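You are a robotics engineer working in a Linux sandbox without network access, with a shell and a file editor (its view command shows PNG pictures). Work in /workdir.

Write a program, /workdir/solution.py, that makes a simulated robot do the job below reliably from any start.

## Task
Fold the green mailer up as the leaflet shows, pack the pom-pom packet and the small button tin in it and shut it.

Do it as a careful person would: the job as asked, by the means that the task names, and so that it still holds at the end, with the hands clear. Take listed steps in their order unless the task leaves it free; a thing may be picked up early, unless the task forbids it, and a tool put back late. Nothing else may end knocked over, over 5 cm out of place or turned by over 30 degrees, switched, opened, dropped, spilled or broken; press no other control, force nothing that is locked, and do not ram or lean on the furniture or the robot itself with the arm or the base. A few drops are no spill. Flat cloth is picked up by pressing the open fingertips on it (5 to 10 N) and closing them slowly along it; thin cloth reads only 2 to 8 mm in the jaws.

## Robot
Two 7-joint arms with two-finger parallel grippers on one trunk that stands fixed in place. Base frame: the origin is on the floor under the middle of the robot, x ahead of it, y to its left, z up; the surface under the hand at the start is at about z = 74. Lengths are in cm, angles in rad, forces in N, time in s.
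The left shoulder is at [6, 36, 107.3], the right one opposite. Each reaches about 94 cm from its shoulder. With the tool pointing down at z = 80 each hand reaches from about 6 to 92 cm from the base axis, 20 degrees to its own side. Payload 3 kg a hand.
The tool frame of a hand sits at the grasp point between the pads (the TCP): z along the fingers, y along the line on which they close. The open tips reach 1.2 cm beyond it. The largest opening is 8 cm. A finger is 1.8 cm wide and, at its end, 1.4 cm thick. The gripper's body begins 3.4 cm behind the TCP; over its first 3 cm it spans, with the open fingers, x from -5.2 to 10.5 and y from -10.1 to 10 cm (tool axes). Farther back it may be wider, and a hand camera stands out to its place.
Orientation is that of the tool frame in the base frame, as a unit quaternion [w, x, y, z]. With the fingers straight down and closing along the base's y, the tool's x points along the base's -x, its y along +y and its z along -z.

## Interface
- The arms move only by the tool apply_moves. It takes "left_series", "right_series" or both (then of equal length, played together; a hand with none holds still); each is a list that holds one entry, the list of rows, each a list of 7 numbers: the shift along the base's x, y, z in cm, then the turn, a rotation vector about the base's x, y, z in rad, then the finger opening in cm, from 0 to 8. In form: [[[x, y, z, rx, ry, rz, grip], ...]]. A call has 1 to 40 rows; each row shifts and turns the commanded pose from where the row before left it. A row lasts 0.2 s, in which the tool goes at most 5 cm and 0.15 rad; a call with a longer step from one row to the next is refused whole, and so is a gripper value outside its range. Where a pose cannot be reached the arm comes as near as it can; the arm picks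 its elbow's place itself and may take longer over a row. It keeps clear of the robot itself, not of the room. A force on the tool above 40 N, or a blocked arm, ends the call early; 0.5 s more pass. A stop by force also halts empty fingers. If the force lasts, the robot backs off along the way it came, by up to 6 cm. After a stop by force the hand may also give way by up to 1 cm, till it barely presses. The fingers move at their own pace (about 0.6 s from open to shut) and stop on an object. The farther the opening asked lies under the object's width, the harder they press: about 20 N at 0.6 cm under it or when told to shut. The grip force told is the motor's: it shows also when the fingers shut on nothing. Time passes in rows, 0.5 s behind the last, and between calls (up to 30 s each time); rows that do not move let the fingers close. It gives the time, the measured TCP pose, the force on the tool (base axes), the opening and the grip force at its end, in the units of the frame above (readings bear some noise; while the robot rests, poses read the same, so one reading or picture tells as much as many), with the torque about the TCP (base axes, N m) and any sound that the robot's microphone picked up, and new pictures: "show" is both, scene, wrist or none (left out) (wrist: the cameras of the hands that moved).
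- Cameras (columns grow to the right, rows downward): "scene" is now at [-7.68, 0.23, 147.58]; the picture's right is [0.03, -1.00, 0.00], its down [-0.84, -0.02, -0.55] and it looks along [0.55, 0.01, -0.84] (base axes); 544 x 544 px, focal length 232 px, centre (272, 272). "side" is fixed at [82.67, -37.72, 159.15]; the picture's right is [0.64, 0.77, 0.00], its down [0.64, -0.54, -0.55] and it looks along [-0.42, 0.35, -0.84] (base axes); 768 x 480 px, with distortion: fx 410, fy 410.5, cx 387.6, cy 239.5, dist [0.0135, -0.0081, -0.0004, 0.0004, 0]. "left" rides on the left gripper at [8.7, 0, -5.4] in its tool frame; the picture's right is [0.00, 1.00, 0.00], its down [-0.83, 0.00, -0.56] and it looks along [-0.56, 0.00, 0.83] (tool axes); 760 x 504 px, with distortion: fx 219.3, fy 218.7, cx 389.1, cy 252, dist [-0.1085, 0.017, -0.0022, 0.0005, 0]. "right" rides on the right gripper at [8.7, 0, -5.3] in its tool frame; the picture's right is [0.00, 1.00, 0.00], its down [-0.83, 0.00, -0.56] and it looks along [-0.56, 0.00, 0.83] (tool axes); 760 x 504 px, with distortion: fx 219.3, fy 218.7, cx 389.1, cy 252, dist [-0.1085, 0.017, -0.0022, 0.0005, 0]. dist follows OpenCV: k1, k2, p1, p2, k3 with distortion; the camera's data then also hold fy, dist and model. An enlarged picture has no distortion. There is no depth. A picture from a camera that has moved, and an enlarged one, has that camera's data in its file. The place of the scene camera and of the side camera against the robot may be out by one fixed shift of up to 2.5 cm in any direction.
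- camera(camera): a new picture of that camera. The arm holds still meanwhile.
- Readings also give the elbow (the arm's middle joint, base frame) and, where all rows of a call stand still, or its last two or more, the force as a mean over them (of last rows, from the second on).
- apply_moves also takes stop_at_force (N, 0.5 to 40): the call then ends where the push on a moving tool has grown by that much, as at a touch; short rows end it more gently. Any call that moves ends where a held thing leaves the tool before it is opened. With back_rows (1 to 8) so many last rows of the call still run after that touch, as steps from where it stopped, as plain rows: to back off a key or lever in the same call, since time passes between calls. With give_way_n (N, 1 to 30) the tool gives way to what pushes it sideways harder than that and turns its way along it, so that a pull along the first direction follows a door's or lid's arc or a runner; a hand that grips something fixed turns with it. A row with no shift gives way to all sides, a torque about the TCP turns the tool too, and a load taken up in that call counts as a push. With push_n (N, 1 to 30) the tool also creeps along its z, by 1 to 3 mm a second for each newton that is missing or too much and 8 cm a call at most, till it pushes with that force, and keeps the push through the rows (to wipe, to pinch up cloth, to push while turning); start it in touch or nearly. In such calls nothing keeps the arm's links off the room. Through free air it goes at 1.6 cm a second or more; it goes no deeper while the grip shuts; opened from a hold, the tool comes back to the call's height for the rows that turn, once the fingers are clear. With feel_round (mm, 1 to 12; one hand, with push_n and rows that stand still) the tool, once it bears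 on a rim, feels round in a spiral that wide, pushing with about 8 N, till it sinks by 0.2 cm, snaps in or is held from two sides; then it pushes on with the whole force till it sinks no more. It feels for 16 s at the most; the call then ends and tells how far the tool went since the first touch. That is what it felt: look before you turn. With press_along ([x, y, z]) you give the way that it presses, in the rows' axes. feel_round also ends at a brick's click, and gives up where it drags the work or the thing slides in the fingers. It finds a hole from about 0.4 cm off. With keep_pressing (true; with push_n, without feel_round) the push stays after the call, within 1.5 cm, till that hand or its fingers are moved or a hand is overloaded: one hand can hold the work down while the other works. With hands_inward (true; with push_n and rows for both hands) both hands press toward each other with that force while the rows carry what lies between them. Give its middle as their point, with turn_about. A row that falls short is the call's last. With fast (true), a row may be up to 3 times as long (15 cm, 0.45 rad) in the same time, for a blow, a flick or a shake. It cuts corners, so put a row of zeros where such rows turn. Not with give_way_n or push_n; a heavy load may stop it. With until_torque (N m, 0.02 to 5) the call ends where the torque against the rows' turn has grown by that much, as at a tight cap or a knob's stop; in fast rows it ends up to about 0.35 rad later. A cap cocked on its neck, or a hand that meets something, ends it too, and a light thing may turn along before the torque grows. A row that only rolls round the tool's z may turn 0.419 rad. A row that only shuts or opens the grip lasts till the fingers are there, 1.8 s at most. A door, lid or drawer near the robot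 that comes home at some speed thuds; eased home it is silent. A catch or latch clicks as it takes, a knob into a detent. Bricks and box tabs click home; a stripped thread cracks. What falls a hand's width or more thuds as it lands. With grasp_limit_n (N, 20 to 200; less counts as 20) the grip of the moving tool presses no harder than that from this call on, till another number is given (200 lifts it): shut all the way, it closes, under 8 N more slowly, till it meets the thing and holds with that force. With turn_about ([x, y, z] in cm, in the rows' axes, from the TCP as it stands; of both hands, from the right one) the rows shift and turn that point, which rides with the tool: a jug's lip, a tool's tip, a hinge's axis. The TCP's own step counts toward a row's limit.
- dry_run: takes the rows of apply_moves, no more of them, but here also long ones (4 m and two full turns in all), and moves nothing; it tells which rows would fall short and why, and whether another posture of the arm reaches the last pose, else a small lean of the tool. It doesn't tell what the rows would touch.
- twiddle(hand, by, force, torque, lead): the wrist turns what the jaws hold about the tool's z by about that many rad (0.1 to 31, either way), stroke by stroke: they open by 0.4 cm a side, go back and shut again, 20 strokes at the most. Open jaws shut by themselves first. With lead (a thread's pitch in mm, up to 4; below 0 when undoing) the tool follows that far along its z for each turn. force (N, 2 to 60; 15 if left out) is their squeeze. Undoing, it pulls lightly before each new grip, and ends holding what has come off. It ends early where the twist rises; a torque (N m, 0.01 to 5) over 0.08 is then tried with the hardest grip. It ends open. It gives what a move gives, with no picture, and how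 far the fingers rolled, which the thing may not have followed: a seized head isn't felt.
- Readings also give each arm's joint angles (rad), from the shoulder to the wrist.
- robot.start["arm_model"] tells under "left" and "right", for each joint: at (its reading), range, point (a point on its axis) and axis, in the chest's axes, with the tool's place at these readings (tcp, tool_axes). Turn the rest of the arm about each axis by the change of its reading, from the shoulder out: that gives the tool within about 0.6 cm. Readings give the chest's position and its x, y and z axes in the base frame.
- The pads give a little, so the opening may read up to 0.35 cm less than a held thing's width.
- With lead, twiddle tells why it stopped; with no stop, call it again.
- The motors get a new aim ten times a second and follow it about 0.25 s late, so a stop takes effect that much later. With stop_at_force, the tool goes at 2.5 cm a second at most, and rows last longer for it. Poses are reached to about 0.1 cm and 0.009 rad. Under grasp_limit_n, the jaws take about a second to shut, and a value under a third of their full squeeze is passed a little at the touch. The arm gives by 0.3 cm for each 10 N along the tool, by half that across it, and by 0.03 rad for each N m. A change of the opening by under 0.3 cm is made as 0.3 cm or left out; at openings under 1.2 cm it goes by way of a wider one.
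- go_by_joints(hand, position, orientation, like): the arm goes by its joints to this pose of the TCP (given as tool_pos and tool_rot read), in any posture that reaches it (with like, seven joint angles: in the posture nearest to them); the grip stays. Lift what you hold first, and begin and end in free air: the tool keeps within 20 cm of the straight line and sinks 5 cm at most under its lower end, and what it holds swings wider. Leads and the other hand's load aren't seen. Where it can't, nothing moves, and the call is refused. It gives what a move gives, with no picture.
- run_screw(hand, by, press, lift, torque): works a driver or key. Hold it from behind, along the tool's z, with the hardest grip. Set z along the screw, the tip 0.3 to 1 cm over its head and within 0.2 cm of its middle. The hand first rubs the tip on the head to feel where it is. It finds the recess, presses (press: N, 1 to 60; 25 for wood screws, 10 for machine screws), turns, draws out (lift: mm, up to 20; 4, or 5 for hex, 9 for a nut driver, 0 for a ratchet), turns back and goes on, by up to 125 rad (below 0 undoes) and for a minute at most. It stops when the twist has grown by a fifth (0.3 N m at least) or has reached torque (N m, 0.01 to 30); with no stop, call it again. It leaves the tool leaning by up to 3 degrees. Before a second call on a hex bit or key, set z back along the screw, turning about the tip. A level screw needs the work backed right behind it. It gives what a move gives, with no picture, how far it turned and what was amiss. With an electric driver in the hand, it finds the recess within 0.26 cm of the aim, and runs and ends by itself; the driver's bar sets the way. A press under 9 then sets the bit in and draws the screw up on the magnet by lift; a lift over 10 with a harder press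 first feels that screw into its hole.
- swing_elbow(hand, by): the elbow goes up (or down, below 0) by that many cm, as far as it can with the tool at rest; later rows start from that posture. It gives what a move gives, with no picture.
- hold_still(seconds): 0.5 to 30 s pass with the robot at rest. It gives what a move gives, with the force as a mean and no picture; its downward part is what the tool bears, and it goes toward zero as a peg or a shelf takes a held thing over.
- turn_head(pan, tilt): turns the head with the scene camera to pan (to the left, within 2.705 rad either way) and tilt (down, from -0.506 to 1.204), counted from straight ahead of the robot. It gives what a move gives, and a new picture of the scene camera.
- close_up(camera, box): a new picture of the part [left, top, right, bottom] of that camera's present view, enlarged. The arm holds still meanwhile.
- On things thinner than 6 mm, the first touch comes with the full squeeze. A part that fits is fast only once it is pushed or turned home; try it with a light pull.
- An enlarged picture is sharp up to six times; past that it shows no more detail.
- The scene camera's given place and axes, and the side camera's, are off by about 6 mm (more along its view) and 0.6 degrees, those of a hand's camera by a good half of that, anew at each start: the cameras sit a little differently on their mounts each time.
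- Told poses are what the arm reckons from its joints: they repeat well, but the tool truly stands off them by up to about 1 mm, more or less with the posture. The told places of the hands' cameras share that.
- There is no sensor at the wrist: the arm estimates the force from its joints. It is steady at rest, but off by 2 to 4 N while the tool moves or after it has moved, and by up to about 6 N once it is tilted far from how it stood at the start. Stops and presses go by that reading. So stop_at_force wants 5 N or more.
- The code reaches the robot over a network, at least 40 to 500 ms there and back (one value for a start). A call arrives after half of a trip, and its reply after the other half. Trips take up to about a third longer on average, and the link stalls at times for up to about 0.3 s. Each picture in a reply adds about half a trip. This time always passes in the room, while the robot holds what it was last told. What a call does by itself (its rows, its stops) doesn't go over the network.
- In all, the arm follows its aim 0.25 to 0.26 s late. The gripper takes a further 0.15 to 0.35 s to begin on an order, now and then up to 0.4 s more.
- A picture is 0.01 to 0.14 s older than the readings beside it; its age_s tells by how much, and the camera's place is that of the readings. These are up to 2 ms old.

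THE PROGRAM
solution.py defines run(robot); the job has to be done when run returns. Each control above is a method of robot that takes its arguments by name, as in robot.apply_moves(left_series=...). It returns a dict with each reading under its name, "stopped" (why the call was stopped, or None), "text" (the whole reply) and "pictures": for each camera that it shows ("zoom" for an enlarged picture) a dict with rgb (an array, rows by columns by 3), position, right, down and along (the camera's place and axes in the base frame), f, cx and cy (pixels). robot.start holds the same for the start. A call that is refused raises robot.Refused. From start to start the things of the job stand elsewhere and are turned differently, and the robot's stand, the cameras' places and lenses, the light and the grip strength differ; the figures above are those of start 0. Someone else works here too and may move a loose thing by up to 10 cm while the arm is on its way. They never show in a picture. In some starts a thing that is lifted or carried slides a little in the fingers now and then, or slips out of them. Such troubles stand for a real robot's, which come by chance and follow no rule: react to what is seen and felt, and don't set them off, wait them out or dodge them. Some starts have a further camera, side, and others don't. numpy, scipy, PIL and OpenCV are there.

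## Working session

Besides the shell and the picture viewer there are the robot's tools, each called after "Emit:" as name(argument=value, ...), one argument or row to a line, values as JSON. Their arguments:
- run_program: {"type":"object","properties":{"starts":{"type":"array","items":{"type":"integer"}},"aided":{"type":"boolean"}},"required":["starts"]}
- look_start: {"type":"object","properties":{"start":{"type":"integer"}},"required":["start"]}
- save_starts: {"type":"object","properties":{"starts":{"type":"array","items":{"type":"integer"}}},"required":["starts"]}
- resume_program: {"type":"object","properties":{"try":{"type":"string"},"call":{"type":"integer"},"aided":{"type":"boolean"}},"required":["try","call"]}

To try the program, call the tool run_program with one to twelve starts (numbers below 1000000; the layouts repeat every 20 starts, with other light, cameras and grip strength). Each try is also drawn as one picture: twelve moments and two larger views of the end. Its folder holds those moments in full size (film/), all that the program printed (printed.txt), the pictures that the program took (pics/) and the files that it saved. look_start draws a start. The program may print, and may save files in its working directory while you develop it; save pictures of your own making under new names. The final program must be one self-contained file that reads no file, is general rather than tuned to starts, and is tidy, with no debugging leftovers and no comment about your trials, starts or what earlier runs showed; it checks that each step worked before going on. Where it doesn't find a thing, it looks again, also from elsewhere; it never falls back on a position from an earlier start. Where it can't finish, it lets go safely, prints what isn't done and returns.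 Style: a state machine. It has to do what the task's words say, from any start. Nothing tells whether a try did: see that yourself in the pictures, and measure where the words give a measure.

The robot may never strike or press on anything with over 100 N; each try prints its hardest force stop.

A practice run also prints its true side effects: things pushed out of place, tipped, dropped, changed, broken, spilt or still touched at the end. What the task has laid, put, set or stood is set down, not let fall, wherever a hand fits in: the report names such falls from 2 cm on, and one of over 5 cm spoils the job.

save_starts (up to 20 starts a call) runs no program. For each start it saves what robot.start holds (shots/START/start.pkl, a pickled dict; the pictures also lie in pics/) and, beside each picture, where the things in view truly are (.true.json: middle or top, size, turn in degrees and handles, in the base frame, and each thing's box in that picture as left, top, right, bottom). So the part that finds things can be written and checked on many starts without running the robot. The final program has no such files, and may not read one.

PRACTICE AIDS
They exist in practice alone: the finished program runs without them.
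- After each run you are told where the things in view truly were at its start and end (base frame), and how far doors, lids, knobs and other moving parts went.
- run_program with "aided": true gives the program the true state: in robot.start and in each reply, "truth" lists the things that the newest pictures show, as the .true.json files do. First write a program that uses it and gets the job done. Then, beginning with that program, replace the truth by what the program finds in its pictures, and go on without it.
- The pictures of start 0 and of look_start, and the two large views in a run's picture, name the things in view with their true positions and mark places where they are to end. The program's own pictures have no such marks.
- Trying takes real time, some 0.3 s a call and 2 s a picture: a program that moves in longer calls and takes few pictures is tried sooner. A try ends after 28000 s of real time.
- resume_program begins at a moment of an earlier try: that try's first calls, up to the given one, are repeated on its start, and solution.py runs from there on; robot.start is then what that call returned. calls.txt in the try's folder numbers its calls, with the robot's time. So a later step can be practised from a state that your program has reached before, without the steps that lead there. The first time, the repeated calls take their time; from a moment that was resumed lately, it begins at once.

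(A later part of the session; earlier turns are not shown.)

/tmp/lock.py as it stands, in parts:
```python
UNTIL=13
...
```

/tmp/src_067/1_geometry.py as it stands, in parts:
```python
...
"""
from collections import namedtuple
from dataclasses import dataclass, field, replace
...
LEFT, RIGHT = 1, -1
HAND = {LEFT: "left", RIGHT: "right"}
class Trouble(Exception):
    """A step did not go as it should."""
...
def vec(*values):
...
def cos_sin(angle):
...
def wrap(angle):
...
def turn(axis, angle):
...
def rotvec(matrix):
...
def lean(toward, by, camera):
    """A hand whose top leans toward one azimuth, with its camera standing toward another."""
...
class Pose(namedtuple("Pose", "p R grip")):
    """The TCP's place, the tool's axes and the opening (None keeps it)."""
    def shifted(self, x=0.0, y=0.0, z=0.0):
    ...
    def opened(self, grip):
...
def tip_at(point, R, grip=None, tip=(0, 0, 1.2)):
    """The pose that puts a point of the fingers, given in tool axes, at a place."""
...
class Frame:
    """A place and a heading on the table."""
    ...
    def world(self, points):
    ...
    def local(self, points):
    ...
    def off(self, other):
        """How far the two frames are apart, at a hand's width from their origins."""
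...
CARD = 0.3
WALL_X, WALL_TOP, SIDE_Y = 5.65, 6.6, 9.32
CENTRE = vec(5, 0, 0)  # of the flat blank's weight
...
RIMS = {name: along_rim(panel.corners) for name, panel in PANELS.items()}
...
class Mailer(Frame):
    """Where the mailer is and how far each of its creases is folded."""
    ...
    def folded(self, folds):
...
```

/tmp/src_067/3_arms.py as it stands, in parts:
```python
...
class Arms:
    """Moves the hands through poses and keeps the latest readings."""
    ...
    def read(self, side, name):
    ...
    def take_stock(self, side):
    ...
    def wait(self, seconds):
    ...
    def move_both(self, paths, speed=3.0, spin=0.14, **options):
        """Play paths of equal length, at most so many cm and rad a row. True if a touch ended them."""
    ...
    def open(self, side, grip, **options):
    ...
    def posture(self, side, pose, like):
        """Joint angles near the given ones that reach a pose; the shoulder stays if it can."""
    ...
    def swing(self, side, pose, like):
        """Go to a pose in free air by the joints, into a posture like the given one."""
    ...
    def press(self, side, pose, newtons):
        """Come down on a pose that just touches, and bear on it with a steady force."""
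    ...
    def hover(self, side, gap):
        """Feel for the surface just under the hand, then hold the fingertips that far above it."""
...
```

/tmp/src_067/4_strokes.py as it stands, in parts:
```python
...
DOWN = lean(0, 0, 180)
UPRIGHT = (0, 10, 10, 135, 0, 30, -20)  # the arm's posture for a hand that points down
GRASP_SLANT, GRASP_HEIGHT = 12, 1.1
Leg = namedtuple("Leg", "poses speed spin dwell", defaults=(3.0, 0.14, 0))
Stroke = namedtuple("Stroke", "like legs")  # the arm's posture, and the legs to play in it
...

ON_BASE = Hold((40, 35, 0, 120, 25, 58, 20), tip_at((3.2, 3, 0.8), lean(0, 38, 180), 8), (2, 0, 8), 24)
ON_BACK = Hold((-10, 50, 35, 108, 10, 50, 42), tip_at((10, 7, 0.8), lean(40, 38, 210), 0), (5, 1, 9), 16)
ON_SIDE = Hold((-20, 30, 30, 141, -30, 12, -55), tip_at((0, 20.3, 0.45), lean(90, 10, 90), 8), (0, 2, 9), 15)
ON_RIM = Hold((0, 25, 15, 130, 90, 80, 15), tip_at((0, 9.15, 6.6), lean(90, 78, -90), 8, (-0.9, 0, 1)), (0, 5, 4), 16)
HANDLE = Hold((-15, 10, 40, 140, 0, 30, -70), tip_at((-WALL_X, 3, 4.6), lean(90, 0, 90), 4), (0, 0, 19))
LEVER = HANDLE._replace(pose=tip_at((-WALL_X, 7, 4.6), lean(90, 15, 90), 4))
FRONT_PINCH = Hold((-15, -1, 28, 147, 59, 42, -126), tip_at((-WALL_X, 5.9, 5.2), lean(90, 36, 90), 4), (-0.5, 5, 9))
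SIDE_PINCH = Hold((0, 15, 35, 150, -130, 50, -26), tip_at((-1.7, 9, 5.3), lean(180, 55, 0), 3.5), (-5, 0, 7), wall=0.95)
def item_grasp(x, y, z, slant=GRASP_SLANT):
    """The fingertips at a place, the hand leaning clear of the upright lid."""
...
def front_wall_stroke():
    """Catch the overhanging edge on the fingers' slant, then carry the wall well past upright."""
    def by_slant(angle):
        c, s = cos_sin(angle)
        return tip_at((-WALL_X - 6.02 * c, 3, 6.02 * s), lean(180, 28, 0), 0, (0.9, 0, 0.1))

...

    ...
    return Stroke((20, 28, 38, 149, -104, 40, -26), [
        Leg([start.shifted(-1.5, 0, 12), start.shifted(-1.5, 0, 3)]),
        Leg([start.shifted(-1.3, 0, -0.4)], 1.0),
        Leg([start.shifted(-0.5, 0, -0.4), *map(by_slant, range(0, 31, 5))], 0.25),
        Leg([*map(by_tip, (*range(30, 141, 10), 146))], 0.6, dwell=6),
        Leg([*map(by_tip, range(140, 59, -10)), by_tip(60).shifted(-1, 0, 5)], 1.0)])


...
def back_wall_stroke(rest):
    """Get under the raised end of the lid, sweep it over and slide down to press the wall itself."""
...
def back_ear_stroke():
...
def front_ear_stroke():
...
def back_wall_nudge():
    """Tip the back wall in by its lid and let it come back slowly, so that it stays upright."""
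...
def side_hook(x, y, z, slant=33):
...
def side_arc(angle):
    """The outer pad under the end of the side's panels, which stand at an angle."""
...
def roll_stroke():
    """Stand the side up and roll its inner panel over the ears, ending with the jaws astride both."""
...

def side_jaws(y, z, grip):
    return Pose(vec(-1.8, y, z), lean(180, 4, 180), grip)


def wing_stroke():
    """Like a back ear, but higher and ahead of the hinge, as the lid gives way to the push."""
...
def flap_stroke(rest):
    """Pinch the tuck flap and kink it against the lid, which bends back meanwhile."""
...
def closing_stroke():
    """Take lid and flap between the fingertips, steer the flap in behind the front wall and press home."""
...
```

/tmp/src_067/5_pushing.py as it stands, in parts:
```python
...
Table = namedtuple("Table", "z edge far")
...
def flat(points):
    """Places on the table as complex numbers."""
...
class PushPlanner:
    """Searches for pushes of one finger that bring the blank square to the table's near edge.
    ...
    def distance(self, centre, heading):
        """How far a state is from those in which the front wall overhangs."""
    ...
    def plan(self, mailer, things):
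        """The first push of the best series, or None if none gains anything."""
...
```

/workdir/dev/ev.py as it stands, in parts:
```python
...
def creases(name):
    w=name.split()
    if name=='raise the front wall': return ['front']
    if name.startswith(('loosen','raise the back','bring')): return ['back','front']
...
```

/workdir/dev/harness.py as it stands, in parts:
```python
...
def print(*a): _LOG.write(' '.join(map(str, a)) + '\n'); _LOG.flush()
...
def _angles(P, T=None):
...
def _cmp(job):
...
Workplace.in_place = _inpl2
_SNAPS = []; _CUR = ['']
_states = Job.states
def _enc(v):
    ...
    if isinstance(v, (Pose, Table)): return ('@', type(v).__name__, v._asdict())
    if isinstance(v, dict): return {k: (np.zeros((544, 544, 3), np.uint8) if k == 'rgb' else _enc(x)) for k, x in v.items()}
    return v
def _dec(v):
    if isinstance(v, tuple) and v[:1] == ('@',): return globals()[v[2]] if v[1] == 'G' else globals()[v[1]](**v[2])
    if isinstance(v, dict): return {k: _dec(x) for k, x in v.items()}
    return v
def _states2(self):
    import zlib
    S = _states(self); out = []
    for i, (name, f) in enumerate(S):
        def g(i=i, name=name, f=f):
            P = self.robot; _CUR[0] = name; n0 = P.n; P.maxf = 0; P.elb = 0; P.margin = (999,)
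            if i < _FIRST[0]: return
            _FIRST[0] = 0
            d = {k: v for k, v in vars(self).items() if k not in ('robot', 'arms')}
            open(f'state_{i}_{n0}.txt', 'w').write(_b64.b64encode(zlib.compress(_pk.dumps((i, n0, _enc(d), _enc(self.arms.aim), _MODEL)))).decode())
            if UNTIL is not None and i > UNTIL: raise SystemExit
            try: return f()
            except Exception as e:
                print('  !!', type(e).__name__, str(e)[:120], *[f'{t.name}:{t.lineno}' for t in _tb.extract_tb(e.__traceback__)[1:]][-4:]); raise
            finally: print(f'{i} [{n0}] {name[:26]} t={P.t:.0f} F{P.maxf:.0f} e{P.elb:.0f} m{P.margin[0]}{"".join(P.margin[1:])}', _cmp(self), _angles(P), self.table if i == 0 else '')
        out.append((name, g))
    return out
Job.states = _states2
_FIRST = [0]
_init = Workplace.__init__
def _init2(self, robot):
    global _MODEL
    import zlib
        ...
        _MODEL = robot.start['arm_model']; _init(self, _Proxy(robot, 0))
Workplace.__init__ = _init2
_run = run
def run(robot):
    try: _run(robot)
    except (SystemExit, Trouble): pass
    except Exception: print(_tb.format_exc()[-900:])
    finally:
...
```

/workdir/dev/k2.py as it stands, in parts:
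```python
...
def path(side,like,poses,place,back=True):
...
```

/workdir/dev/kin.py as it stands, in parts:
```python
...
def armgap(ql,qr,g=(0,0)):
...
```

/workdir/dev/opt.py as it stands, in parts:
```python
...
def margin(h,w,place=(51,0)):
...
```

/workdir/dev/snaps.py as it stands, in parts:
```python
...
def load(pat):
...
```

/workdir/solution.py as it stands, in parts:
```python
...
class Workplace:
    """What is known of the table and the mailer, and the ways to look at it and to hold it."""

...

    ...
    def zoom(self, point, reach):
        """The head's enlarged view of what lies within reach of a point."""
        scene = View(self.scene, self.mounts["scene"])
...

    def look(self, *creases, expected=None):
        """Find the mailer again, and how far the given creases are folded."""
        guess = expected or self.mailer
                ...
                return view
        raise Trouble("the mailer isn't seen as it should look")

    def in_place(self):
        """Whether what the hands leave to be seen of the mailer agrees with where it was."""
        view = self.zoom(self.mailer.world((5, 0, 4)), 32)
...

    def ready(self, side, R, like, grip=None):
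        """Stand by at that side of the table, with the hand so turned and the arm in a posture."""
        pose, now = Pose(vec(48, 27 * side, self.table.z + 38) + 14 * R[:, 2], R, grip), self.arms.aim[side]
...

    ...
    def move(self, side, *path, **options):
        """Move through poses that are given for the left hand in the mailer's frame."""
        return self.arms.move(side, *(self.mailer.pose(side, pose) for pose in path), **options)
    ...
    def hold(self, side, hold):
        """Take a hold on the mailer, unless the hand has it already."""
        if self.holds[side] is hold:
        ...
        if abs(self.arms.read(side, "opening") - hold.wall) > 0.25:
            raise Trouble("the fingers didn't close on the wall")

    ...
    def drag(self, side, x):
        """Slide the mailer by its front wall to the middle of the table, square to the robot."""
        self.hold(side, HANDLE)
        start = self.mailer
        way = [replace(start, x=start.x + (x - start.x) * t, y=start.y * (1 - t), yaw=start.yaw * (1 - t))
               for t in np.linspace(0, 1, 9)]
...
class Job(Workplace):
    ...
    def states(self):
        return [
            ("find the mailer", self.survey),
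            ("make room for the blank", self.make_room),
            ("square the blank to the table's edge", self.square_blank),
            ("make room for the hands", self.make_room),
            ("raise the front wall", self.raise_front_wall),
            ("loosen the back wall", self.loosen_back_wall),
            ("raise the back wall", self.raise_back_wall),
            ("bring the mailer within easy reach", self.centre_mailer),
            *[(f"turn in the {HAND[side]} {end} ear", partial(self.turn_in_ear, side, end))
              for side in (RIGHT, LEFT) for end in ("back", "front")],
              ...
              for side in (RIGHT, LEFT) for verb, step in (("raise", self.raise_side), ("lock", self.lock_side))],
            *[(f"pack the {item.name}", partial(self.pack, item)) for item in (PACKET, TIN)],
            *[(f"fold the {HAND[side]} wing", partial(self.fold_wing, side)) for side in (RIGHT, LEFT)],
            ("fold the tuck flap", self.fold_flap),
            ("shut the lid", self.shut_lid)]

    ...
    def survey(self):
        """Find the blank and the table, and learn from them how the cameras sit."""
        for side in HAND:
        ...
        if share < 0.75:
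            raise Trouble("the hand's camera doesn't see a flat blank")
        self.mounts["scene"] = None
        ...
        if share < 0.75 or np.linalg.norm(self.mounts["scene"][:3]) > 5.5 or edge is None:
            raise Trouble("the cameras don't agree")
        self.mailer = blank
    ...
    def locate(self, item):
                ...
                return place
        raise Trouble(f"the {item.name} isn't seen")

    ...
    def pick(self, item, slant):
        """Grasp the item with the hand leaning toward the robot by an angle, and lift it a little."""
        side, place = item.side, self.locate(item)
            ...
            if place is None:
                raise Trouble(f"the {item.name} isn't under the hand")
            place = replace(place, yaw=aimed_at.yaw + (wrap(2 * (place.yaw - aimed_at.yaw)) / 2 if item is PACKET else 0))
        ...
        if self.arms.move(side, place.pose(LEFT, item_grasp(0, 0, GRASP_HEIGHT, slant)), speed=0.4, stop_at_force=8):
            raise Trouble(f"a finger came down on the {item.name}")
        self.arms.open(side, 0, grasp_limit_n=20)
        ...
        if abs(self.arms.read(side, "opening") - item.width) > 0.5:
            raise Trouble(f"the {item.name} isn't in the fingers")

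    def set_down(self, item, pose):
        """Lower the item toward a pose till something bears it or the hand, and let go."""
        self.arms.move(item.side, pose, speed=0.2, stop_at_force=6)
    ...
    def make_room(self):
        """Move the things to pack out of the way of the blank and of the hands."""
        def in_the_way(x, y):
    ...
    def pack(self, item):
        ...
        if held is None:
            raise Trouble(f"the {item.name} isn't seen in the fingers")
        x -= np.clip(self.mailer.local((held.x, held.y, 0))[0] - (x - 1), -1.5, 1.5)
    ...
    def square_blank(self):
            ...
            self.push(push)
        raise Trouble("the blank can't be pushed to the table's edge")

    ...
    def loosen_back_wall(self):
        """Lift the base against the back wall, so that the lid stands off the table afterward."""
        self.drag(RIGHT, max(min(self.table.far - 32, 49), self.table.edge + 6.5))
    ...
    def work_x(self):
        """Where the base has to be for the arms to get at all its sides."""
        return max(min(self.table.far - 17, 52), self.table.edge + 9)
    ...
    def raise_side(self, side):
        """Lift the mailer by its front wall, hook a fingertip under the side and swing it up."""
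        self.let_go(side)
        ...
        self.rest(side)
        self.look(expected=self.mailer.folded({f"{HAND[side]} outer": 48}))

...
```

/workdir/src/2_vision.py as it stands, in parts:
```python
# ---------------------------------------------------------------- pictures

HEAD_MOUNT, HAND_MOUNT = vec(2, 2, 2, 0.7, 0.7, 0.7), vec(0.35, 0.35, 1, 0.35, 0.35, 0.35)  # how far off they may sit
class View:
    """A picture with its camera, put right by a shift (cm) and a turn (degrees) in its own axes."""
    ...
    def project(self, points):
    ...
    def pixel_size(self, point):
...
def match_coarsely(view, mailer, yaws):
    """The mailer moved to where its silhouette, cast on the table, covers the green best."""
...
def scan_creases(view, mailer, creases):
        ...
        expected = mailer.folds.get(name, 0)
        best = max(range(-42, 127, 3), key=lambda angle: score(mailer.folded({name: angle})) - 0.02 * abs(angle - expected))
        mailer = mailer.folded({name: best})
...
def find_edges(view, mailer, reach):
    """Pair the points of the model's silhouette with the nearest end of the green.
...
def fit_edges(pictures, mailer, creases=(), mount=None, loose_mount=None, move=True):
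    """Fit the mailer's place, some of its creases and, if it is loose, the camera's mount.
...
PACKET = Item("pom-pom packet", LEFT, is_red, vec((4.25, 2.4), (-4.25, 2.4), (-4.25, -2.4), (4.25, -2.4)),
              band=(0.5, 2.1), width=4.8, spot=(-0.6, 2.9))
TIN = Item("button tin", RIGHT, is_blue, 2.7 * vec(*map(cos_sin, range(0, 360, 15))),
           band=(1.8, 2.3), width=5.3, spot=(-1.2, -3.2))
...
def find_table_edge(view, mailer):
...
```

```bash
cd /workdir; cat > /tmp/a.py <<'E'
from k2 import *
s=front_wall_stroke(); st=s.legs[1].poses[0].shifted(1.3,0,0.4)
def by_tip(angle,top):
    c, s = cos_sin(angle)
    R = lean(180, np.interp(angle, (60, 90, 145), (28, 15, top)), 0)
    return tip_at((-WALL_X - 5.1 * c - 0.15 * s, 3, 0.15 + 5.1 * s - 0.15 * c), R, 0, (0.8, 0, 1.15))
for place in ((31,0),(37,3),(46,-4)):
  for dy,hy,hx,hl,top,end in ((0,0,0,38,30,146),(0,0,0,38,30,156),(1,0,0,38,30,156),(1,1,0,38,30,156),(1.5,1.5,0,38,30,156),(1,1,1,38,30,156),(1,1,0,42,30,156),(1,1,0,38,35,156)):
        ap=[st.shifted(12,0,16),st.shifted(-1.5,0,8),st.shifted(-1.5,0,3)]
        hp=tip_at((3.2+hx, 3+hy, 0.8), lean(0, hl, 180), 8)
        Ql,ml=path(1,ON_BASE.like,[hp.shifted(2,0,11),hp],place,False)
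        P=ap+[p for l in s.legs[1:3] for p in l.poses]+[by_tip(a,top) for a in (*range(30,141,10),end)]
        Q2,m2=path(-1,s.like,[p.shifted(y=dy) for p in P],place,False)
        g2=min(kin.armgap(Ql[-1],q)[0] for q in Q2[-40:][::-2])
        print(place,dy,hy,hx,hl,top,end,ml,m2,'stroke',g2)
E
dev/py /tmp/a.py | cat
```

```text
(31, 0) 0 0 0 38 30 146 (38, 4, 0.0) (12, 4, 0.0) stroke (-3.3, ('disc', 'cam'))
(31, 0) 0 0 0 38 30 156 (38, 4, 0.0) (12, 4, 0.0) stroke (-3.3, ('disc', 'cam'))
(31, 0) 1 0 0 38 30 156 (38, 4, 0.0) (11, 4, 0.0) stroke (-2.4, ('disc', 'cam'))
(31, 0) 1 1 0 38 30 156 (38, 4, 0.0) (11, 4, 0.0) stroke (-2.2, ('disc', 'cam'))
(31, 0) 1.5 1.5 0 38 30 156 (38, 4, 0.0) (10, 4, 0.0) stroke (-1.8, ('disc', 'cam'))
(31, 0) 1 1 1 38 30 156 (39, 4, 0.0) (11, 4, 0.0) stroke (-1.5, ('disc', 'cam'))
(31, 0) 1 1 0 42 30 156 (40, 4, 0.0) (11, 4, 0.0) stroke (-1.3, ('disc', 'cam'))
(31, 0) 1 1 0 38 35 156 (38, 4, 0.0) (11, 4, 0.0) stroke (-2.2, ('disc', 'cam'))
(37, 3) 0 0 0 38 30 146 (39, 4, 0.0) (18, 4, 0.0) stroke (-3.2, ('disc', 'cam'))
(37, 3) 0 0 0 38 30 156 (39, 4, 0.0) (18, 4, 0.0) stroke (-3.2, ('disc', 'cam'))
(37, 3) 1 0 0 38 30 156 (39, 4, 0.0) (17, 4, 0.0) stroke (-2.3, ('disc', 'cam'))
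(37, 3) 1 1 0 38 30 156 (39, 4, 0.0) (17, 4, 0.0) stroke (-2.0, ('disc', 'cam'))
(37, 3) 1.5 1.5 0 38 30 156 (39, 4, 0.0) (17, 4, 0.0) stroke (-1.8, ('disc', 'cam'))
(37, 3) 1 1 1 38 30 156 (39, 4, 0.0) (17, 4, 0.0) stroke (-1.1, ('disc', 'cam'))
(37, 3) 1 1 0 42 30 156 (41, 4, 0.0) (17, 4, 0.0) stroke (-0.8, ('disc', 'cam'))
(37, 3) 1 1 0 38 35 156 (39, 4, 0.0) (17, 4, 0.0) stroke (-2.0, ('disc', 'cam'))
(46, -4) 0 0 0 38 30 146 (39, 4, 0.0) (20, 4, 0.0) stroke (-2.6, ('disc', 'cam'))
(46, -4) 0 0 0 38 30 156 (39, 4, 0.0) (20, 4, 0.0) stroke (-2.6, ('disc', 'cam'))
(46, -4) 1 0 0 38 30 156 (39, 4, 0.0) (18, 4, 0.0) stroke (-2.6, ('disc', 'cam'))
(46, -4) 1 1 0 38 30 156 (39, 4, 0.0) (18, 4, 0.0) stroke (-2.2, ('disc', 'cam'))
(46, -4) 1.5 1.5 0 38 30 156 (39, 4, 0.0) (18, 4, 0.0) stroke (-1.7, ('disc', 'cam'))
(46, -4) 1 1 1 38 30 156 (39, 4, 0.0) (18, 4, 0.0) stroke (-1.3, ('disc', 'cam'))
(46, -4) 1 1 0 42 30 156 (41, 4, 0.0) (18, 4, 0.0) stroke (-1.0, ('slim', 'cam'))
(46, -4) 1 1 0 38 35 156 (39, 4, 0.0) (18, 4, 0.0) stroke (-2.2, ('disc', 'cam'))
```

```bash
cd /workdir; sed -i 's/g2=min(kin.armgap(Ql\[-1\],q)\[0\] for q in Q2\[-40:\]\[::-2\])/n=len(path(-1,s.like,[p.shifted(y=dy) for p in ap],place,False)[0]); g2=min(kin.armgap(Ql[-1],q)[0] for q in Q2[n:])/; s/((31,0),(37,3),(46,-4))/((31,0),(46,-4))/' /tmp/a.py; dev/py /tmp/a.py | cat
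```

```text
(31, 0) 0 0 0 38 30 146 (38, 4, 0.0) (12, 4, 0.0) stroke (2.0, ('cam', 'w7'))
(31, 0) 0 0 0 38 30 156 (38, 4, 0.0) (12, 4, 0.0) stroke (2.0, ('cam', 'w7'))
(31, 0) 1 0 0 38 30 156 (38, 4, 0.0) (11, 4, 0.0) stroke (2.8, ('cam', 'w7'))
(31, 0) 1 1 0 38 30 156 (38, 4, 0.0) (11, 4, 0.0) stroke (3.6, ('cam', 'w7'))
(31, 0) 1.5 1.5 0 38 30 156 (38, 4, 0.0) (10, 4, 0.0) stroke (4.4, ('body2', 'w7'))
(31, 0) 1 1 1 38 30 156 (39, 4, 0.0) (11, 4, 0.0) stroke (4.1, ('cam', 'w7'))
(31, 0) 1 1 0 42 30 156 (40, 4, 0.0) (11, 4, 0.0) stroke (4.0, ('cam', 'w7'))
(31, 0) 1 1 0 38 35 156 (38, 4, 0.0) (11, 4, 0.0) stroke (3.7, ('cam', 'w7'))
(46, -4) 0 0 0 38 30 146 (39, 4, 0.0) (20, 4, 0.0) stroke (2.0, ('cam', 'w7'))
(46, -4) 0 0 0 38 30 156 (39, 4, 0.0) (20, 4, 0.0) stroke (2.0, ('cam', 'w7'))
(46, -4) 1 0 0 38 30 156 (39, 4, 0.0) (18, 4, 0.0) stroke (2.8, ('cam', 'w7'))
(46, -4) 1 1 0 38 30 156 (39, 4, 0.0) (18, 4, 0.0) stroke (3.6, ('cam', 'w7'))
(46, -4) 1.5 1.5 0 38 30 156 (39, 4, 0.0) (18, 4, 0.0) stroke (4.4, ('body2', 'w7'))
(46, -4) 1 1 1 38 30 156 (39, 4, 0.0) (18, 4, 0.0) stroke (4.1, ('cam', 'w7'))
(46, -4) 1 1 0 42 30 156 (41, 4, 0.0) (18, 4, 0.0) stroke (4.0, ('cam', 'w7'))
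(46, -4) 1 1 0 38 35 156 (39, 4, 0.0) (18, 4, 0.0) stroke (3.7, ('cam', 'w7'))
```

```bash
cd /workdir; cp -r src /tmp/src_072; python3 - <<'E'
import re
def sub(f,a,b,n=1):
    s=open(f).read(); assert s.count(a)>=1,(f,a); open(f,'w').write(s.replace(a,b) if n==0 else s.replace(a,b,n))
sub('src/1_geometry.py','from collections import namedtuple','from collections import Counter, namedtuple')
sub('src/2_vision.py','range(-42, 127, 3)','range(-42, 100, 3)')
f='src/4_strokes.py'
sub(f,'tip_at((3.2, 3, 0.8), lean(0, 38, 180), 8)','tip_at((3.2, 4, 0.8), lean(0, 38, 180), 8)')
sub(f,'lean(90, 78, -90), 8, (-0.9, 0, 1))','lean(90, 85, -90), 8, (-0.9, 0, 1))')
sub(f,'(-WALL_X - 6.02 * c, 3, 6.02 * s)','(-WALL_X - 6.02 * c, 4, 6.02 * s)')
sub(f,'0.15 * s, 3, 0.15 + 5.1','0.15 * s, 4, 0.15 + 5.1')
sub(f,'Leg([start.shifted(-1.5, 0, 12), start.shifted(-1.5, 0, 3)]),','Leg([start.shifted(12, 0, 16), start.shifted(-1.5, 0, 8), start.shifted(-1.5, 0, 3)]),')
sub(f,'Leg([*map(by_tip, (*range(30, 141, 10), 146))], 0.6, dwell=6)','Leg([*map(by_tip, (*range(30, 151, 10), 155))], 0.6, dwell=6)')
sub(f,'range(140, 59, -10)','range(150, 59, -10)')
sub(f,'''def side_jaws(y, z, grip):
    return Pose(vec(-1.8, y, z), lean(180, 4, 180), grip)
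''','''def side_jaws(y, z, grip, roll=0):
    """The jaws astride a side wall, rolled so that the top of the hand leans outward."""
    return Pose(vec(-1.8, y, z), turn((1, 0, 0), -roll) @ lean(180, 4, 180), grip)


def squeeze_stroke(gap):
    """Slacken the jaws, then close them while they rock, which walks the tabs over the floor."""
    return Stroke(None, [Leg([side_jaws(9.47 - gap / 2, 3.75, gap + 0.5, -4)], 0.2),
                         Leg([side_jaws(9, 3.9, 0.75, 4)], 0.1, 0.025)])


def seating_stroke():
    """Press the top of the side wall with the palm."""
    return Stroke(None, [Leg([side_jaws(9, z, 0.9)], 0.1) for z in (3.8, 3.3, 2.9)])
''')
E
cat > src/6_cell.py <<'E'

# ---------------------------------------------------------------- looking and holding

class Workplace:
    """What is known of the table and the mailer, and the ways to look at it and to hold it."""

    def __init__(self, robot):
        self.robot, self.arms = robot, Arms(robot)
        self.table = Table(z=74.0, edge=None, far=None)
        self.mailer = self.scene = None
        self.mounts = {"scene": None, "left": None, "right": None}
        self.holds = {LEFT: None, RIGHT: None}

    def view(self, camera):
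        self.arms.wait(0.5)
        return View(self.robot.camera(camera=camera)["pictures"][camera], self.mounts[camera])

    def zoom(self, point, reach):
        """The head's enlarged view of what lies within reach of a point."""
        scene = View(self.scene, self.mounts["scene"])
        half = min(reach / scene.pixel_size(point), min(scene.centre))
        u, v = np.clip(scene.project(point), half, vec(*scene.rgb.shape[1::-1]) - half)
        reply = self.robot.close_up(camera="scene", box=[int(u - half), int(v - half), int(u + half), int(v + half)])
        return View(reply["pictures"]["zoom"], self.mounts["scene"])

    def look(self, *creases, expected=None):
        """Find the mailer again, and how far the given creases are folded."""
        guess = expected or self.mailer
        for reach, yaws in ((32, None), (45, range(-30, 31, 5)), (70, range(-180, 180, 5))):
            view = self.zoom(guess.world((5, 0, 4)), reach)
            start = guess if yaws is None else match_coarsely(view, guess, guess.yaw + np.array(yaws))
            found, share = fit_mailer(view, start, creases)
            if share > 0.72:
                self.mailer = found
                return view
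        raise Trouble("the mailer isn't seen as it should look")

    def check_folds(self, folds):
        """Look whether creases have stayed at about the angles that they should keep."""
        self.look(*folds, expected=self.mailer.folded(folds))
        for name, angle in folds.items():
            if angle > 0 and self.mailer.folds[name] < 0.7 * angle:
                raise Trouble(f"the {name} panel hasn't stayed folded")

    def in_place(self):
        """Whether what the hands leave to be seen of the mailer agrees with where it was."""
        view = self.zoom(self.mailer.world((5, 0, 4)), 32)
        return find_edges(view, self.mailer, 0.6 / view.pixel_size(self.mailer.world(CENTRE)))[3] > 0.55

    def ready(self, side, R, like, grip=None):
        """Stand by at that side of the table, with the hand so turned and the arm in a posture."""
        pose, now = Pose(vec(48, 27 * side, self.table.z + 38) + 14 * R[:, 2], R, grip), self.arms.aim[side]
        if np.linalg.norm(pose.p - now.p) > 0.5 or np.linalg.norm(rotvec(R @ now.R.T)) > 0.03:
            self.arms.swing(side, pose, like)
        if grip is not None and grip != now.grip:
            self.arms.open(side, grip)

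    def rest(self, side, grip=None):
        self.ready(side, DOWN, UPRIGHT, grip)

    def move(self, side, *path, **options):
        """Move through poses that are given for the left hand in the mailer's frame."""
        return self.arms.move(side, *(self.mailer.pose(side, pose) for pose in path), **options)

    def play(self, side, stroke):
        if stroke.like:
            first = self.mailer.pose(side, stroke.legs[0].poses[0])
            self.rest(side)
            self.ready(side, first.R, stroke.like, first.grip)
        for leg in stroke.legs:
            try:
                self.move(side, *leg.poses, speed=leg.speed, spin=leg.spin)
            except Dropped:  # a panel that slides between the fingers is told as a loss
                if len(leg.poses) > 1:
                    raise
                self.move(side, *leg.poses, speed=leg.speed, spin=leg.spin)
            if leg.dwell:
                self.arms.wait(leg.dwell)

    def hold(self, side, hold):
        """Take a hold on the mailer, unless the hand has it already."""
        if self.holds[side] is hold:
            return
        self.let_go(side)
        self.play(side, Stroke(hold.like, [Leg([hold.pose.shifted(*hold.way).shifted(z=3)])]))
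        if not self.in_place():
            raise Trouble("the mailer has moved")
        self.holds[side] = hold
        if hold.newtons:
            self.move(side, hold.pose.shifted(*hold.way), hold.pose.shifted(z=2))
            self.arms.press(side, self.mailer.pose(side, hold.pose), hold.newtons)
            return
        sag = 0 if hold is SIDE_PINCH else -0.45
        self.move(side, hold.pose.shifted(*hold.way).shifted(sag), hold.pose.shifted(sag), speed=2)
        self.move(side, hold.pose.shifted(sag / 3).opened(hold.wall + 0.9))
        self.move(side, hold.pose.opened(0), grasp_limit_n=200)
        if abs(self.arms.read(side, "opening") - hold.wall) > 0.25:
            raise Trouble("the fingers didn't close on the wall")

    def let_go(self, side):
        hold, self.holds[side] = self.holds[side], None
        if hold is None:
            return
        if hold.newtons:
            self.arms.move(side, self.arms.pose(side).shifted(z=0.6).opened(None), speed=0.4)
        else:
            self.arms.open(side, 3)
        way = self.mailer.R @ (vec(*hold.way) * (1, side, 1))
        self.arms.move(side, self.arms.aim[side].shifted(*way))
        self.rest(side)

    def let_go_all(self):
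        for side in HAND:
            self.let_go(side)

    def back_out(self, side):
        """Slacken the fingers and draw the hand out along them, then up."""
        now = self.arms.pose(side)
        if now.p[2] < self.table.z + 23:
            self.arms.open(side, min(now.grip + 1.5, 8))
            clear = self.arms.aim[side].shifted(*-5 * now.R[:, 2])
            self.arms.move(side, clear, speed=0.6)
            self.arms.move(side, clear.shifted(z=max(self.table.z + 24 - clear.p[2], 0)), speed=1.5)

    def drag(self, side, x):
        """Slide the mailer by its front wall to the middle of the table, square to the robot.

        The fingers leave it squarer than the head can see it, which puts that camera right.
        """
        self.hold(side, HANDLE)
        start = self.mailer
        way = [replace(start, x=start.x + (x - start.x) * t, y=start.y * (1 - t), yaw=start.yaw * (1 - t))
               for t in np.linspace(0, 1, 9)]
        grasp = HANDLE.pose.opened(None)
        self.arms.move(side, *(place.pose(side, grasp).shifted(z=0.2) for place in way), way[-1].pose(side, grasp),
                       speed=1.5, spin=0.08)
        view = self.look(expected=way[-1])
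        square = replace(self.mailer, x=x + 0.1, yaw=0.0)
        if self.mailer.off(square) > 1.5 or abs(square.y) > 2.5:
            raise Trouble("the mailer didn't come along with the hand")
        self.mailer = square
        self.mounts["scene"] = fit_edges([view.picture], square, (), view.mount, HEAD_MOUNT, move=False)[1]
E
cat > src/7_job.py <<'E'

# ---------------------------------------------------------------- the job

State = namedtuple("State", "name act folds back", defaults=({}, 0))  # the folds to check; how far a trouble sets back
TRIES = 4


class Job(Workplace):
    """The steps of the job. Each one takes the holds that it needs."""

    def __init__(self, robot):
        super().__init__(robot)
        self.things = []  # where the things to pack lie
        self.load = None  # the item in a hand, and the pose in which it was picked up
        self.troubles = Counter()

    def states(self):
        walls = {"back": 80, "front": 84}
        states = [
            State("find the mailer", self.survey),
            State("make room for the blank", self.make_room),
            State("square the blank to the table's edge", self.square_blank),
            State("make room for the hands", self.make_room),
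            State("raise the front wall", self.raise_front_wall, {"front": 84}, back=2),
            State("loosen the back wall", self.loosen_back_wall, {**walls, "back": 25}),
            State("raise the back wall", self.raise_back_wall, walls),
            State("bring the mailer within easy reach", self.centre_mailer, walls)]
        for side in (RIGHT, LEFT):
            for end, stroke in (("back", back_ear_stroke()), ("front", front_ear_stroke())):
                ear = f"{HAND[side]} {end} ear"
                states.append(State(f"turn in the {ear}", partial(self.fold, side, stroke, ON_SIDE), {**walls, ear: 88}))
        for side in (RIGHT, LEFT):
            outer = f"{HAND[side]} outer"
            states += [State(f"raise the {outer} wall", partial(self.raise_side, side), {"back": 80, outer: 44}),
                       State(f"lock the {HAND[side]} inner wall", partial(self.lock_side, side), {outer: 90}, back=1)]
        states += [State(f"pack the {item.name}", partial(self.pack, item)) for item in (PACKET, TIN)]
        for side in (RIGHT, LEFT):
            wing = f"{HAND[side]} wing"
            states.append(State(f"fold the {wing}", partial(self.fold, side, wing_stroke(), SIDE_PINCH), {"lid": 0, wing: 90}))
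        return states + [State("fold the tuck flap", self.fold_flap, {"lid": -20, "flap": 60}),
                         State("shut the lid", self.shut_lid)]

    def stand_clear(self):
        """After a trouble, put down or let go of everything, the working hand first."""
        for side in sorted(HAND, key=lambda side: self.holds[side] is not None):
            for step in (self.put_back, self.let_go, self.back_out, self.rest):
                try:
                    self.arms.take_stock(side)
                    step(side)
                except Trouble as trouble:
                    print(f"While standing clear: {trouble}")

    # ---- finding things

    def survey(self):
        """Find the blank and the table, and learn from them how the cameras sit."""
        anew = self.troubles["find the mailer"]
        self.arms.move_both({side: [Pose(vec(48, (32 + 2 * anew) * side, self.table.z + 30), DOWN, 8)] for side in HAND})
        self.scene = self.robot.turn_head(pan=0.0, tilt=0.97 - 0.04 * anew)["pictures"]["scene"]
        blank = match_coarsely(View(self.scene), Mailer(50, 0, self.table.z, 0), range(-180, 180, 5))
        middle, pictures = blank.world(CENTRE), []
        for camera, slant, reach in ((180, 0, 6), (90, 18, -2), (0, 0, 7)):
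            place = middle + vec(reach + anew, 0, 26 + 2 * anew) @ turn((0, 0, 1), camera)
            self.arms.move(RIGHT, Pose(place, lean(180 - camera, slant, -camera), None), speed=4)
            pictures.append(self.view("right").picture)
        self.rest(RIGHT)
        sight = match_coarsely(View(pictures[1]), blank, blank.yaw + np.arange(-6, 7, 3))
        blank, self.mounts["right"], share = fit_edges(pictures, sight, loose_mount=HAND_MOUNT)
        if share < 0.75:
            raise Trouble("the hand's camera doesn't see a flat blank")
        self.mounts["scene"] = None
        view = self.zoom(blank.world(CENTRE), 34)
        seen = match_coarsely(view, blank, blank.yaw + np.arange(-3, 4, 3))
        shift = np.r_[view.axes @ vec(blank.x - seen.x, blank.y - seen.y, 0), 0, 0, 0]
        _, self.mounts["scene"], share = fit_edges([view.picture], blank, (), shift, HEAD_MOUNT, move=False)
        edge = find_table_edge(View(pictures[-1], self.mounts["right"]), blank)
        if share < 0.75 or np.linalg.norm(self.mounts["scene"][:3]) > 5.5 or edge is None:
            raise Trouble("the cameras don't agree")
        self.mailer = blank
        self.table = Table(self.table.z, edge, find_far_limit(View(self.scene, self.mounts["scene"]), blank, edge))

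    def find_on_table(self, item):
        """Where the item lies on the table, by the head's camera or else by a hand's; or None."""
        for y, reach in ((20 * item.side, 40), (0, 75)):
            view = self.zoom(vec(self.table.edge + 22, y, self.table.z), reach)
            place = find_item(view, item, self.table.z, self.table.edge)
            if place:
                return place
        for side in (item.side, -item.side):
            self.rest(side)
            self.arms.move(side, Pose(vec(self.table.edge + 16, 24 * side, self.table.z + 28), DOWN, 8))
            place = find_item(self.view(HAND[side]), item, self.table.z, self.table.edge)
            self.rest(side)
            if place:
                return place
        return None

    def find_in_box(self, item):
        """Where the item lies flat on the mailer's floor, by its hand's camera; or None."""
        over = self.mailer.pose(LEFT, item_grasp(-2, item.spot[1], 19))
        self.arms.move(item.side, over)
        place = find_item(self.view(HAND[item.side]), item, self.table.z + CARD, self.table.edge)
        self.rest(item.side)
        if place is None:
            return None
        rim = self.mailer.local(place.world(np.c_[item.outline, np.zeros(len(item.outline))]))
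        return place if (abs(rim[:, :2]) < (WALL_X + 0.5, SIDE_Y)).all() else None

    # ---- moving the things to pack

    def pick(self, item, place, slant):
        """Grasp the item with the hand leaning toward the robot by an angle, and lift it a little."""
        side = item.side
        if place is None:
            raise Trouble(f"the {item.name} isn't seen")
        place = replace(place, yaw=(place.yaw + 95) % 180 - 95 if item is PACKET else 0)
        self.rest(side, item.width + 2.6)
        for height in (13, 5, 5, 5):
            aimed_at = place
            self.arms.move(side, *(place.pose(LEFT, item_grasp(0, 0, z, slant)) for z in (13, height)), speed=4)
            place = find_item(self.view(HAND[side]), item, place.z, self.table.edge, near=place)
            if place is None:
                raise Trouble(f"the {item.name} isn't under the hand")
            place = replace(place, yaw=aimed_at.yaw + (wrap(2 * (place.yaw - aimed_at.yaw)) / 2 if item is PACKET else 0))
            if height < 13 and place.off(aimed_at) < 1.2:
                break
        grasp = place.pose(LEFT, item_grasp(0, 0, GRASP_HEIGHT, slant))
        self.arms.move(side, grasp.shifted(z=2.1))
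        if self.arms.move(side, grasp, speed=0.4, stop_at_force=8):
            raise Trouble(f"a finger came down on the {item.name}")
        self.arms.open(side, 0, grasp_limit_n=20)
        self.load = item, grasp
        self.arms.move(side, self.arms.aim[side].shifted(z=0.8), speed=0.5)
        if abs(self.arms.read(side, "opening") - item.width) > 0.5:
            raise Trouble(f"the {item.name} isn't in the fingers")

    def set_down(self, item, pose):
        """Lower the item toward a pose till something bears it or the hand, and let go."""
        self.arms.move(item.side, pose, speed=0.2, stop_at_force=6)
        self.load = None
        self.arms.move(item.side, self.arms.pose(item.side).shifted(z=0.1).opened(item.width + 0.8))
        self.arms.wait(0.5)
        self.arms.move(item.side, self.arms.aim[item.side].shifted(-1, 0, 9), grasp_limit_n=200)

    def put_back(self, side):
        """If the hand still has an item, set it down where it was picked up."""
        if self.load and self.load[0].side == side:
            (item, grasp), now, self.load = self.load, self.arms.aim[side], None
            if self.arms.read(side, "opening") > item.width / 3:
                if np.linalg.norm(now.p - grasp.p) > 2:
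                    self.arms.move(side, now.shifted(z=grasp.p[2] + 10 - now.p[2]), grasp.shifted(z=10), grasp.shifted(z=1))
                self.set_down(item, grasp)

    def make_room(self):
        """Move the things to pack out of the way of the blank and of the hands."""
        def in_the_way(x, y):
            return abs(y) < 32.5 or x < (self.work_x() + 4.5 if abs(y) < 38 else 47)

        card = flat(self.mailer.world(np.vstack([points for points, _ in RIMS.values()])))
        self.things = []
        for item in (PACKET, TIN):
            place, y = self.find_on_table(item), 33.5 * item.side
            free = [x for x in np.arange(self.table.edge + 7, min(self.table.far - 8, 70))
                    if not in_the_way(x, y) and abs(card - complex(x, y)).min() > 7]
            if place and in_the_way(place.x, place.y) and free:
                spot = Frame(min(free, key=lambda x: abs(x - place.x)), y, self.table.z, 55 if item is PACKET else 0)
                self.pick(item, place, -18)
                put = spot.pose(LEFT, item_grasp(0, 0, GRASP_HEIGHT, -18))
                self.arms.move(item.side, put.shifted(z=0.8), speed=1.5, spin=0.1)
                self.set_down(item, put)
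                self.rest(item.side)
                place = self.find_on_table(item)
            if place is None:
                raise Trouble(f"the {item.name} isn't seen")
            self.things.append(complex(place.x, place.y))

    def pack(self, item):
        side, (x, y) = item.side, item.spot
        self.let_go_all()
        self.look()
        place = self.find_in_box(item) if self.troubles[f"pack the {item.name}"] else None
        if place and place.off(Frame(*self.mailer.world((x, y, 0)), place.yaw)) < 1.5:
            return
        self.pick(item, place or self.find_on_table(item), GRASP_SLANT)
        self.arms.move(side, self.arms.aim[side].shifted(z=9))
        self.arms.move(side, *(self.mailer.pose(LEFT, item_grasp(*point)) for point in ((-4, 14 * side, 11), (x - 1, y, 10))))
        held = find_item(self.view(HAND[side]), item, self.table.z + 10 - GRASP_HEIGHT, self.table.edge)
        if held is None:
            raise Trouble(f"the {item.name} isn't seen in the fingers")
        x -= np.clip(self.mailer.local((held.x, held.y, 0))[0] - (x - 1), -1.5, 1.5)
        self.arms.move(side, *(self.mailer.pose(LEFT, item_grasp(x, y, z)) for z in (9, 3.4)), speed=1)
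        self.set_down(item, self.mailer.pose(LEFT, item_grasp(x, y, 1.5)))
        if self.find_in_box(item) is None:
            raise Trouble(f"the {item.name} doesn't lie in the mailer")

    # ---- folding

    def square_blank(self):
        planner = PushPlanner(self.table)
        self.look()
        for _ in range(24):
            if planner.distance(flat(self.mailer.world(CENTRE)), np.exp(1j * np.radians(self.mailer.yaw))) < 0.8:
                return
            push = planner.plan(self.mailer, self.things)
            if push is None:
                break
            self.push(push)
        raise Trouble("the blank can't be pushed to the table's edge")

    def push(self, push):
        side = LEFT if np.mean(push.track, 0)[1] > 0 else RIGHT
        R = lean(0, 0, side * ((side * push.normal + 60) % 180 + 30))
        track = [tip_at((x, y, self.table.z), R, 0) for x, y in push.track]
        self.rest(side, 0)
        self.arms.move(side, track[0].shifted(z=14), track[0].shifted(z=3), speed=4)
        self.arms.move(side, track[0].shifted(z=0.7), speed=1)
        self.arms.hover(side, 0.13)
        height = self.arms.aim[side].p[2] - track[0].p[2]
        self.arms.move(side, *(pose.shifted(z=height) for pose in track[1:]), speed=0.5, stop_at_force=9)
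        away = -0.8 * vec(*cos_sin(push.normal), 0)
        self.arms.move(side, self.arms.aim[side].shifted(*away).shifted(z=0.4), speed=0.5)
        self.arms.move(side, self.arms.aim[side].shifted(z=12), speed=4)
        self.rest(side)
        self.look(expected=push.result)

    def raise_front_wall(self):
        like, (approach, *legs) = front_wall_stroke()
        self.play(RIGHT, Stroke(like, [approach]))
        self.hold(LEFT, ON_BASE)
        self.play(RIGHT, Stroke(None, legs))
        self.let_go(LEFT)
        self.rest(RIGHT)

    def loosen_back_wall(self):
        """Lift the base against the back wall, so that the lid stands off the table afterward."""
        self.drag(RIGHT, max(min(self.table.far - 32, 49), self.table.edge + 6.5))
        self.hold(RIGHT, LEVER)
        self.hold(LEFT, ON_BACK)
        self.move(RIGHT, *map(lever_pose, range(0, 66, 5)), speed=1)
        self.arms.wait(5)
        self.move(RIGHT, *map(lever_pose, range(60, 34, -5)), speed=1)
        self.let_go(LEFT)
        self.move(RIGHT, *map(lever_pose, range(30, -1, -5)), speed=1)

    def raise_back_wall(self):
        self.hold(LEFT, ON_SIDE)
        self.let_go(RIGHT)
        self.look("back")
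        self.fold(RIGHT, back_wall_stroke(np.clip(self.mailer.folds["back"], 15, 50)), ON_SIDE)

    def work_x(self):
        """Where the base has to be for the arms to get at all its sides."""
        return max(min(self.table.far - 17, 52), self.table.edge + 9)

    def centre_mailer(self):
        self.let_go(LEFT)
        self.drag(RIGHT, self.work_x())
        self.let_go(RIGHT)

    def fold(self, side, stroke, hold):
        """Play a stroke with one hand while the other holds the mailer."""
        self.let_go(side)
        self.hold(-side, hold)
        self.play(side, stroke)
        self.rest(side)

    def raise_side(self, side):
        """Lift the mailer by its front wall, hook a fingertip under the side and swing it up."""
        self.let_go(side)
        self.hold(-side, FRONT_PINCH)
        if side == RIGHT:
            self.play(side, back_wall_nudge())
        grasp, put = self.arms.aim[-side], partial(self.mailer.pose, side)
        self.play(side, Stroke((0, 25, 20, 135, 75, 40, -55), [Leg([side_hook(-4.2, 24.5, 6)])]))
        self.arms.move_both({side: [put(side_hook(-4.2, 24, 1.15))], -side: [grasp.shifted(z=3 if side == RIGHT else 2.2)]}, 1)
        self.move(side, side_hook(-4.2, 21.6, 1.15), speed=0.4)
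        self.arms.move_both({side: [put(side_hook(-4.2, 21.4, 1.3)), put(side_arc(15))],
                             -side: [grasp.shifted(z=0.3), grasp.shifted(z=-0.2)]}, 0.4)
        self.play(side, Stroke(None, [Leg([*map(side_arc, range(20, 91, 5))], 0.8, dwell=4),
                                      Leg([*map(side_arc, range(85, 44, -10)), side_arc(45).shifted(0, 1, 5)], 1.5)]))
        self.rest(side)

    def lock_side(self, side):
        """Roll the inner panel in, squeeze its tabs over their slots and press them in till both click."""
        self.play(side, roll_stroke())
        self.arms.open(-side, 1.3)
        self.arms.clicks = 0
        for _ in range(10):
            self.play(side, squeeze_stroke(self.arms.read(side, "opening")))
            if self.arms.read(side, "opening") < 1:
                self.play(side, seating_stroke())
            if self.arms.clicks >= 2:
                break
        self.play(side, Stroke(None, [Leg([side_jaws(9.2, 4, 3)], 0.3), Leg([side_jaws(9.2, 13, 3).shifted(-1)])]))
        self.rest(side)
        self.let_go(-side)
        self.mailer = self.mailer.folded({f"{HAND[side]} top": 85, f"{HAND[side]} inner": 95, "front": 88, "back": 88})
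        if self.arms.clicks < 2:
            raise Trouble("the tabs didn't click")

    def fold_flap(self):
        self.fold(LEFT, flap_stroke(self.mailer.folds["lid"] + self.mailer.folds["back"] - 90), SIDE_PINCH)

    def shut_lid(self):
        """Close the lid, and look from the side whether it stays down with the hands off."""
        self.fold(LEFT, closing_stroke(), ON_RIM)
        self.let_go(RIGHT)
        self.play(RIGHT, Stroke(ON_SIDE.like, [Leg([Pose(vec(0, 11, 14), ON_SIDE.pose.R, 8)])]))
        seen, share = fit_mailer(self.view("right"), self.mailer.folded({"lid": 90, "flap": 90}), ["lid"])
        self.rest(RIGHT)
        self.mailer = self.mailer.folded(seen.folds)
        if share < 0.6 or seen.folds["lid"] + seen.folds["back"] < 172:
            raise Trouble("the lid hasn't stayed shut")


def run(robot):
    job = Job(robot)
    states, now, unsure = job.states(), 0, None
    while now < len(states):
        state = states[now]
        try:
            if unsure is not None and job.mailer:
                job.look(*unsure)
            unsure = None
            state.act()
            if state.folds:
                job.check_folds(state.folds)
            now += 1
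        except Trouble as trouble:
            print(f"Trying to {state.name}: {trouble}")
            job.stand_clear()
            job.troubles[state.name] += 1
            if job.troubles[state.name] == TRIES:
                print("Not done:", "; ".join(state.name for state in states[now:]))
                return
            now, unsure = now - state.back, unsure or state.folds
    print("The mailer is folded, packed and shut.")
E
python3 - <<'E'
s=open('/workdir/dev/harness.py').read()
a=s.index("def _states2(self):"); b=s.index("Job.states = _states2")
s=s[:a]+'''def _states2(self):
    import zlib
    S = _states(self); out = []
    for i, st in enumerate(S):
        def g(i=i, st=st):
            P = self.robot; name = _CUR[0] = st.name; n0 = P.n; P.maxf = 0; P.elb = 0; P.margin = (999,)
            if i < _FIRST[0]: return
            _FIRST[0] = 0
            d = {k: v for k, v in vars(self).items() if k not in ('robot', 'arms', 'load')}
            open(f'state_{i}_{n0}.txt', 'w').write(_b64.b64encode(zlib.compress(_pk.dumps((i, n0, _enc(d), _enc(self.arms.aim), _MODEL)))).decode())
            if UNTIL is not None and i > UNTIL: raise SystemExit
            try:
                st.act()
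                if st.folds: _check(self, st.folds)
            except Exception as e:
                print('  !!', type(e).__name__, str(e)[:120], *[f'{t.name}:{t.lineno}' for t in _tb.extract_tb(e.__traceback__)[1:]][-4:]); raise
            finally: print(f'{i} [{n0}] {name[:26]} t={P.t:.0f} F{P.maxf:.0f} e{P.elb:.0f} m{P.margin[0]}{"".join(P.margin[1:])}', _cmp(self), _angles(P), *[f'~{self.mailer.folds.get(c, 0):.0f}' for c in st.folds], self.table if i == 0 else '')
        out.append(st._replace(act=g))
    return out
_check = Workplace.check_folds
Workplace.check_folds = lambda self, folds: None
'''+s[b:]
s=s.replace("_init = Workplace.__init__","_init = Job.__init__").replace("Workplace.__init__ = _init2","Job.__init__ = _init2")
s=s.replace("    if isinstance(v, dict): return {k: (np.zeros","    if isinstance(v, Counter): return v\n    if isinstance(v, dict): return {k: (np.zeros").replace("    if isinstance(v, dict): return {k: _dec(x)","    if isinstance(v, Counter): return v\n    if isinstance(v, dict): return {k: _dec(x)")
s=s.replace("_SNAPS = []","""_fm = fit_mailer
def fit_mailer(view, m, c):
    o = _fm(view, m, c)
    if _CUR[0].startswith('shut'): print(f'    side view q{o[1]:.2f} ({o[0].x:.1f},{o[0].y:.1f},{o[0].yaw:.1f})', *[f'{k}~{o[0].folds[k]:.0f}' for k in c], f"back {m.folds['back']:.0f}")
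    return o
_fib = Job.find_in_box
def _fib2(self, item):
    o = _fib(self, item); t = [t for n, t in self.robot.fresh.items() if item.name.split()[-1] in n]
    print('   held: in box', o and self.mailer.local((o.x, o.y, 0))[:2], o and round(o.yaw), t and self.mailer.local(t[0]['centre'])); return o
Job.find_in_box = _fib2
_SNAPS = []""")
s=s.replace("except (SystemExit, Trouble): pass","except SystemExit: pass")
open('/workdir/dev/harness.py','w').write(s)
E
sed -i 's/grep -v "left the tool\\|heard: click, click\\|   held"/grep -v "left the tool\\|heard: click\\|   held\\|^Trying"/' dev/brief.sh; cat dev/brief.sh | cut -c1-300; dev/build.sh - ''
```

```text
#!/bin/bash
# only stops, notes, troubles, the state lines that follow them, and the last line
n=${1:-$(ls /workdir/runs | tail -1 | cut -c1-3)}; for d in /workdir/runs/${n}_*; do echo "== $(basename $d)"; grep -v "left the tool\|heard: click\|   held\|^Trying" $d/log.txt | sed -E 's/out of reach, approached as far as the arm can/OOR/; s/ \(the readings are from after the stop\)//; s/; the co
```

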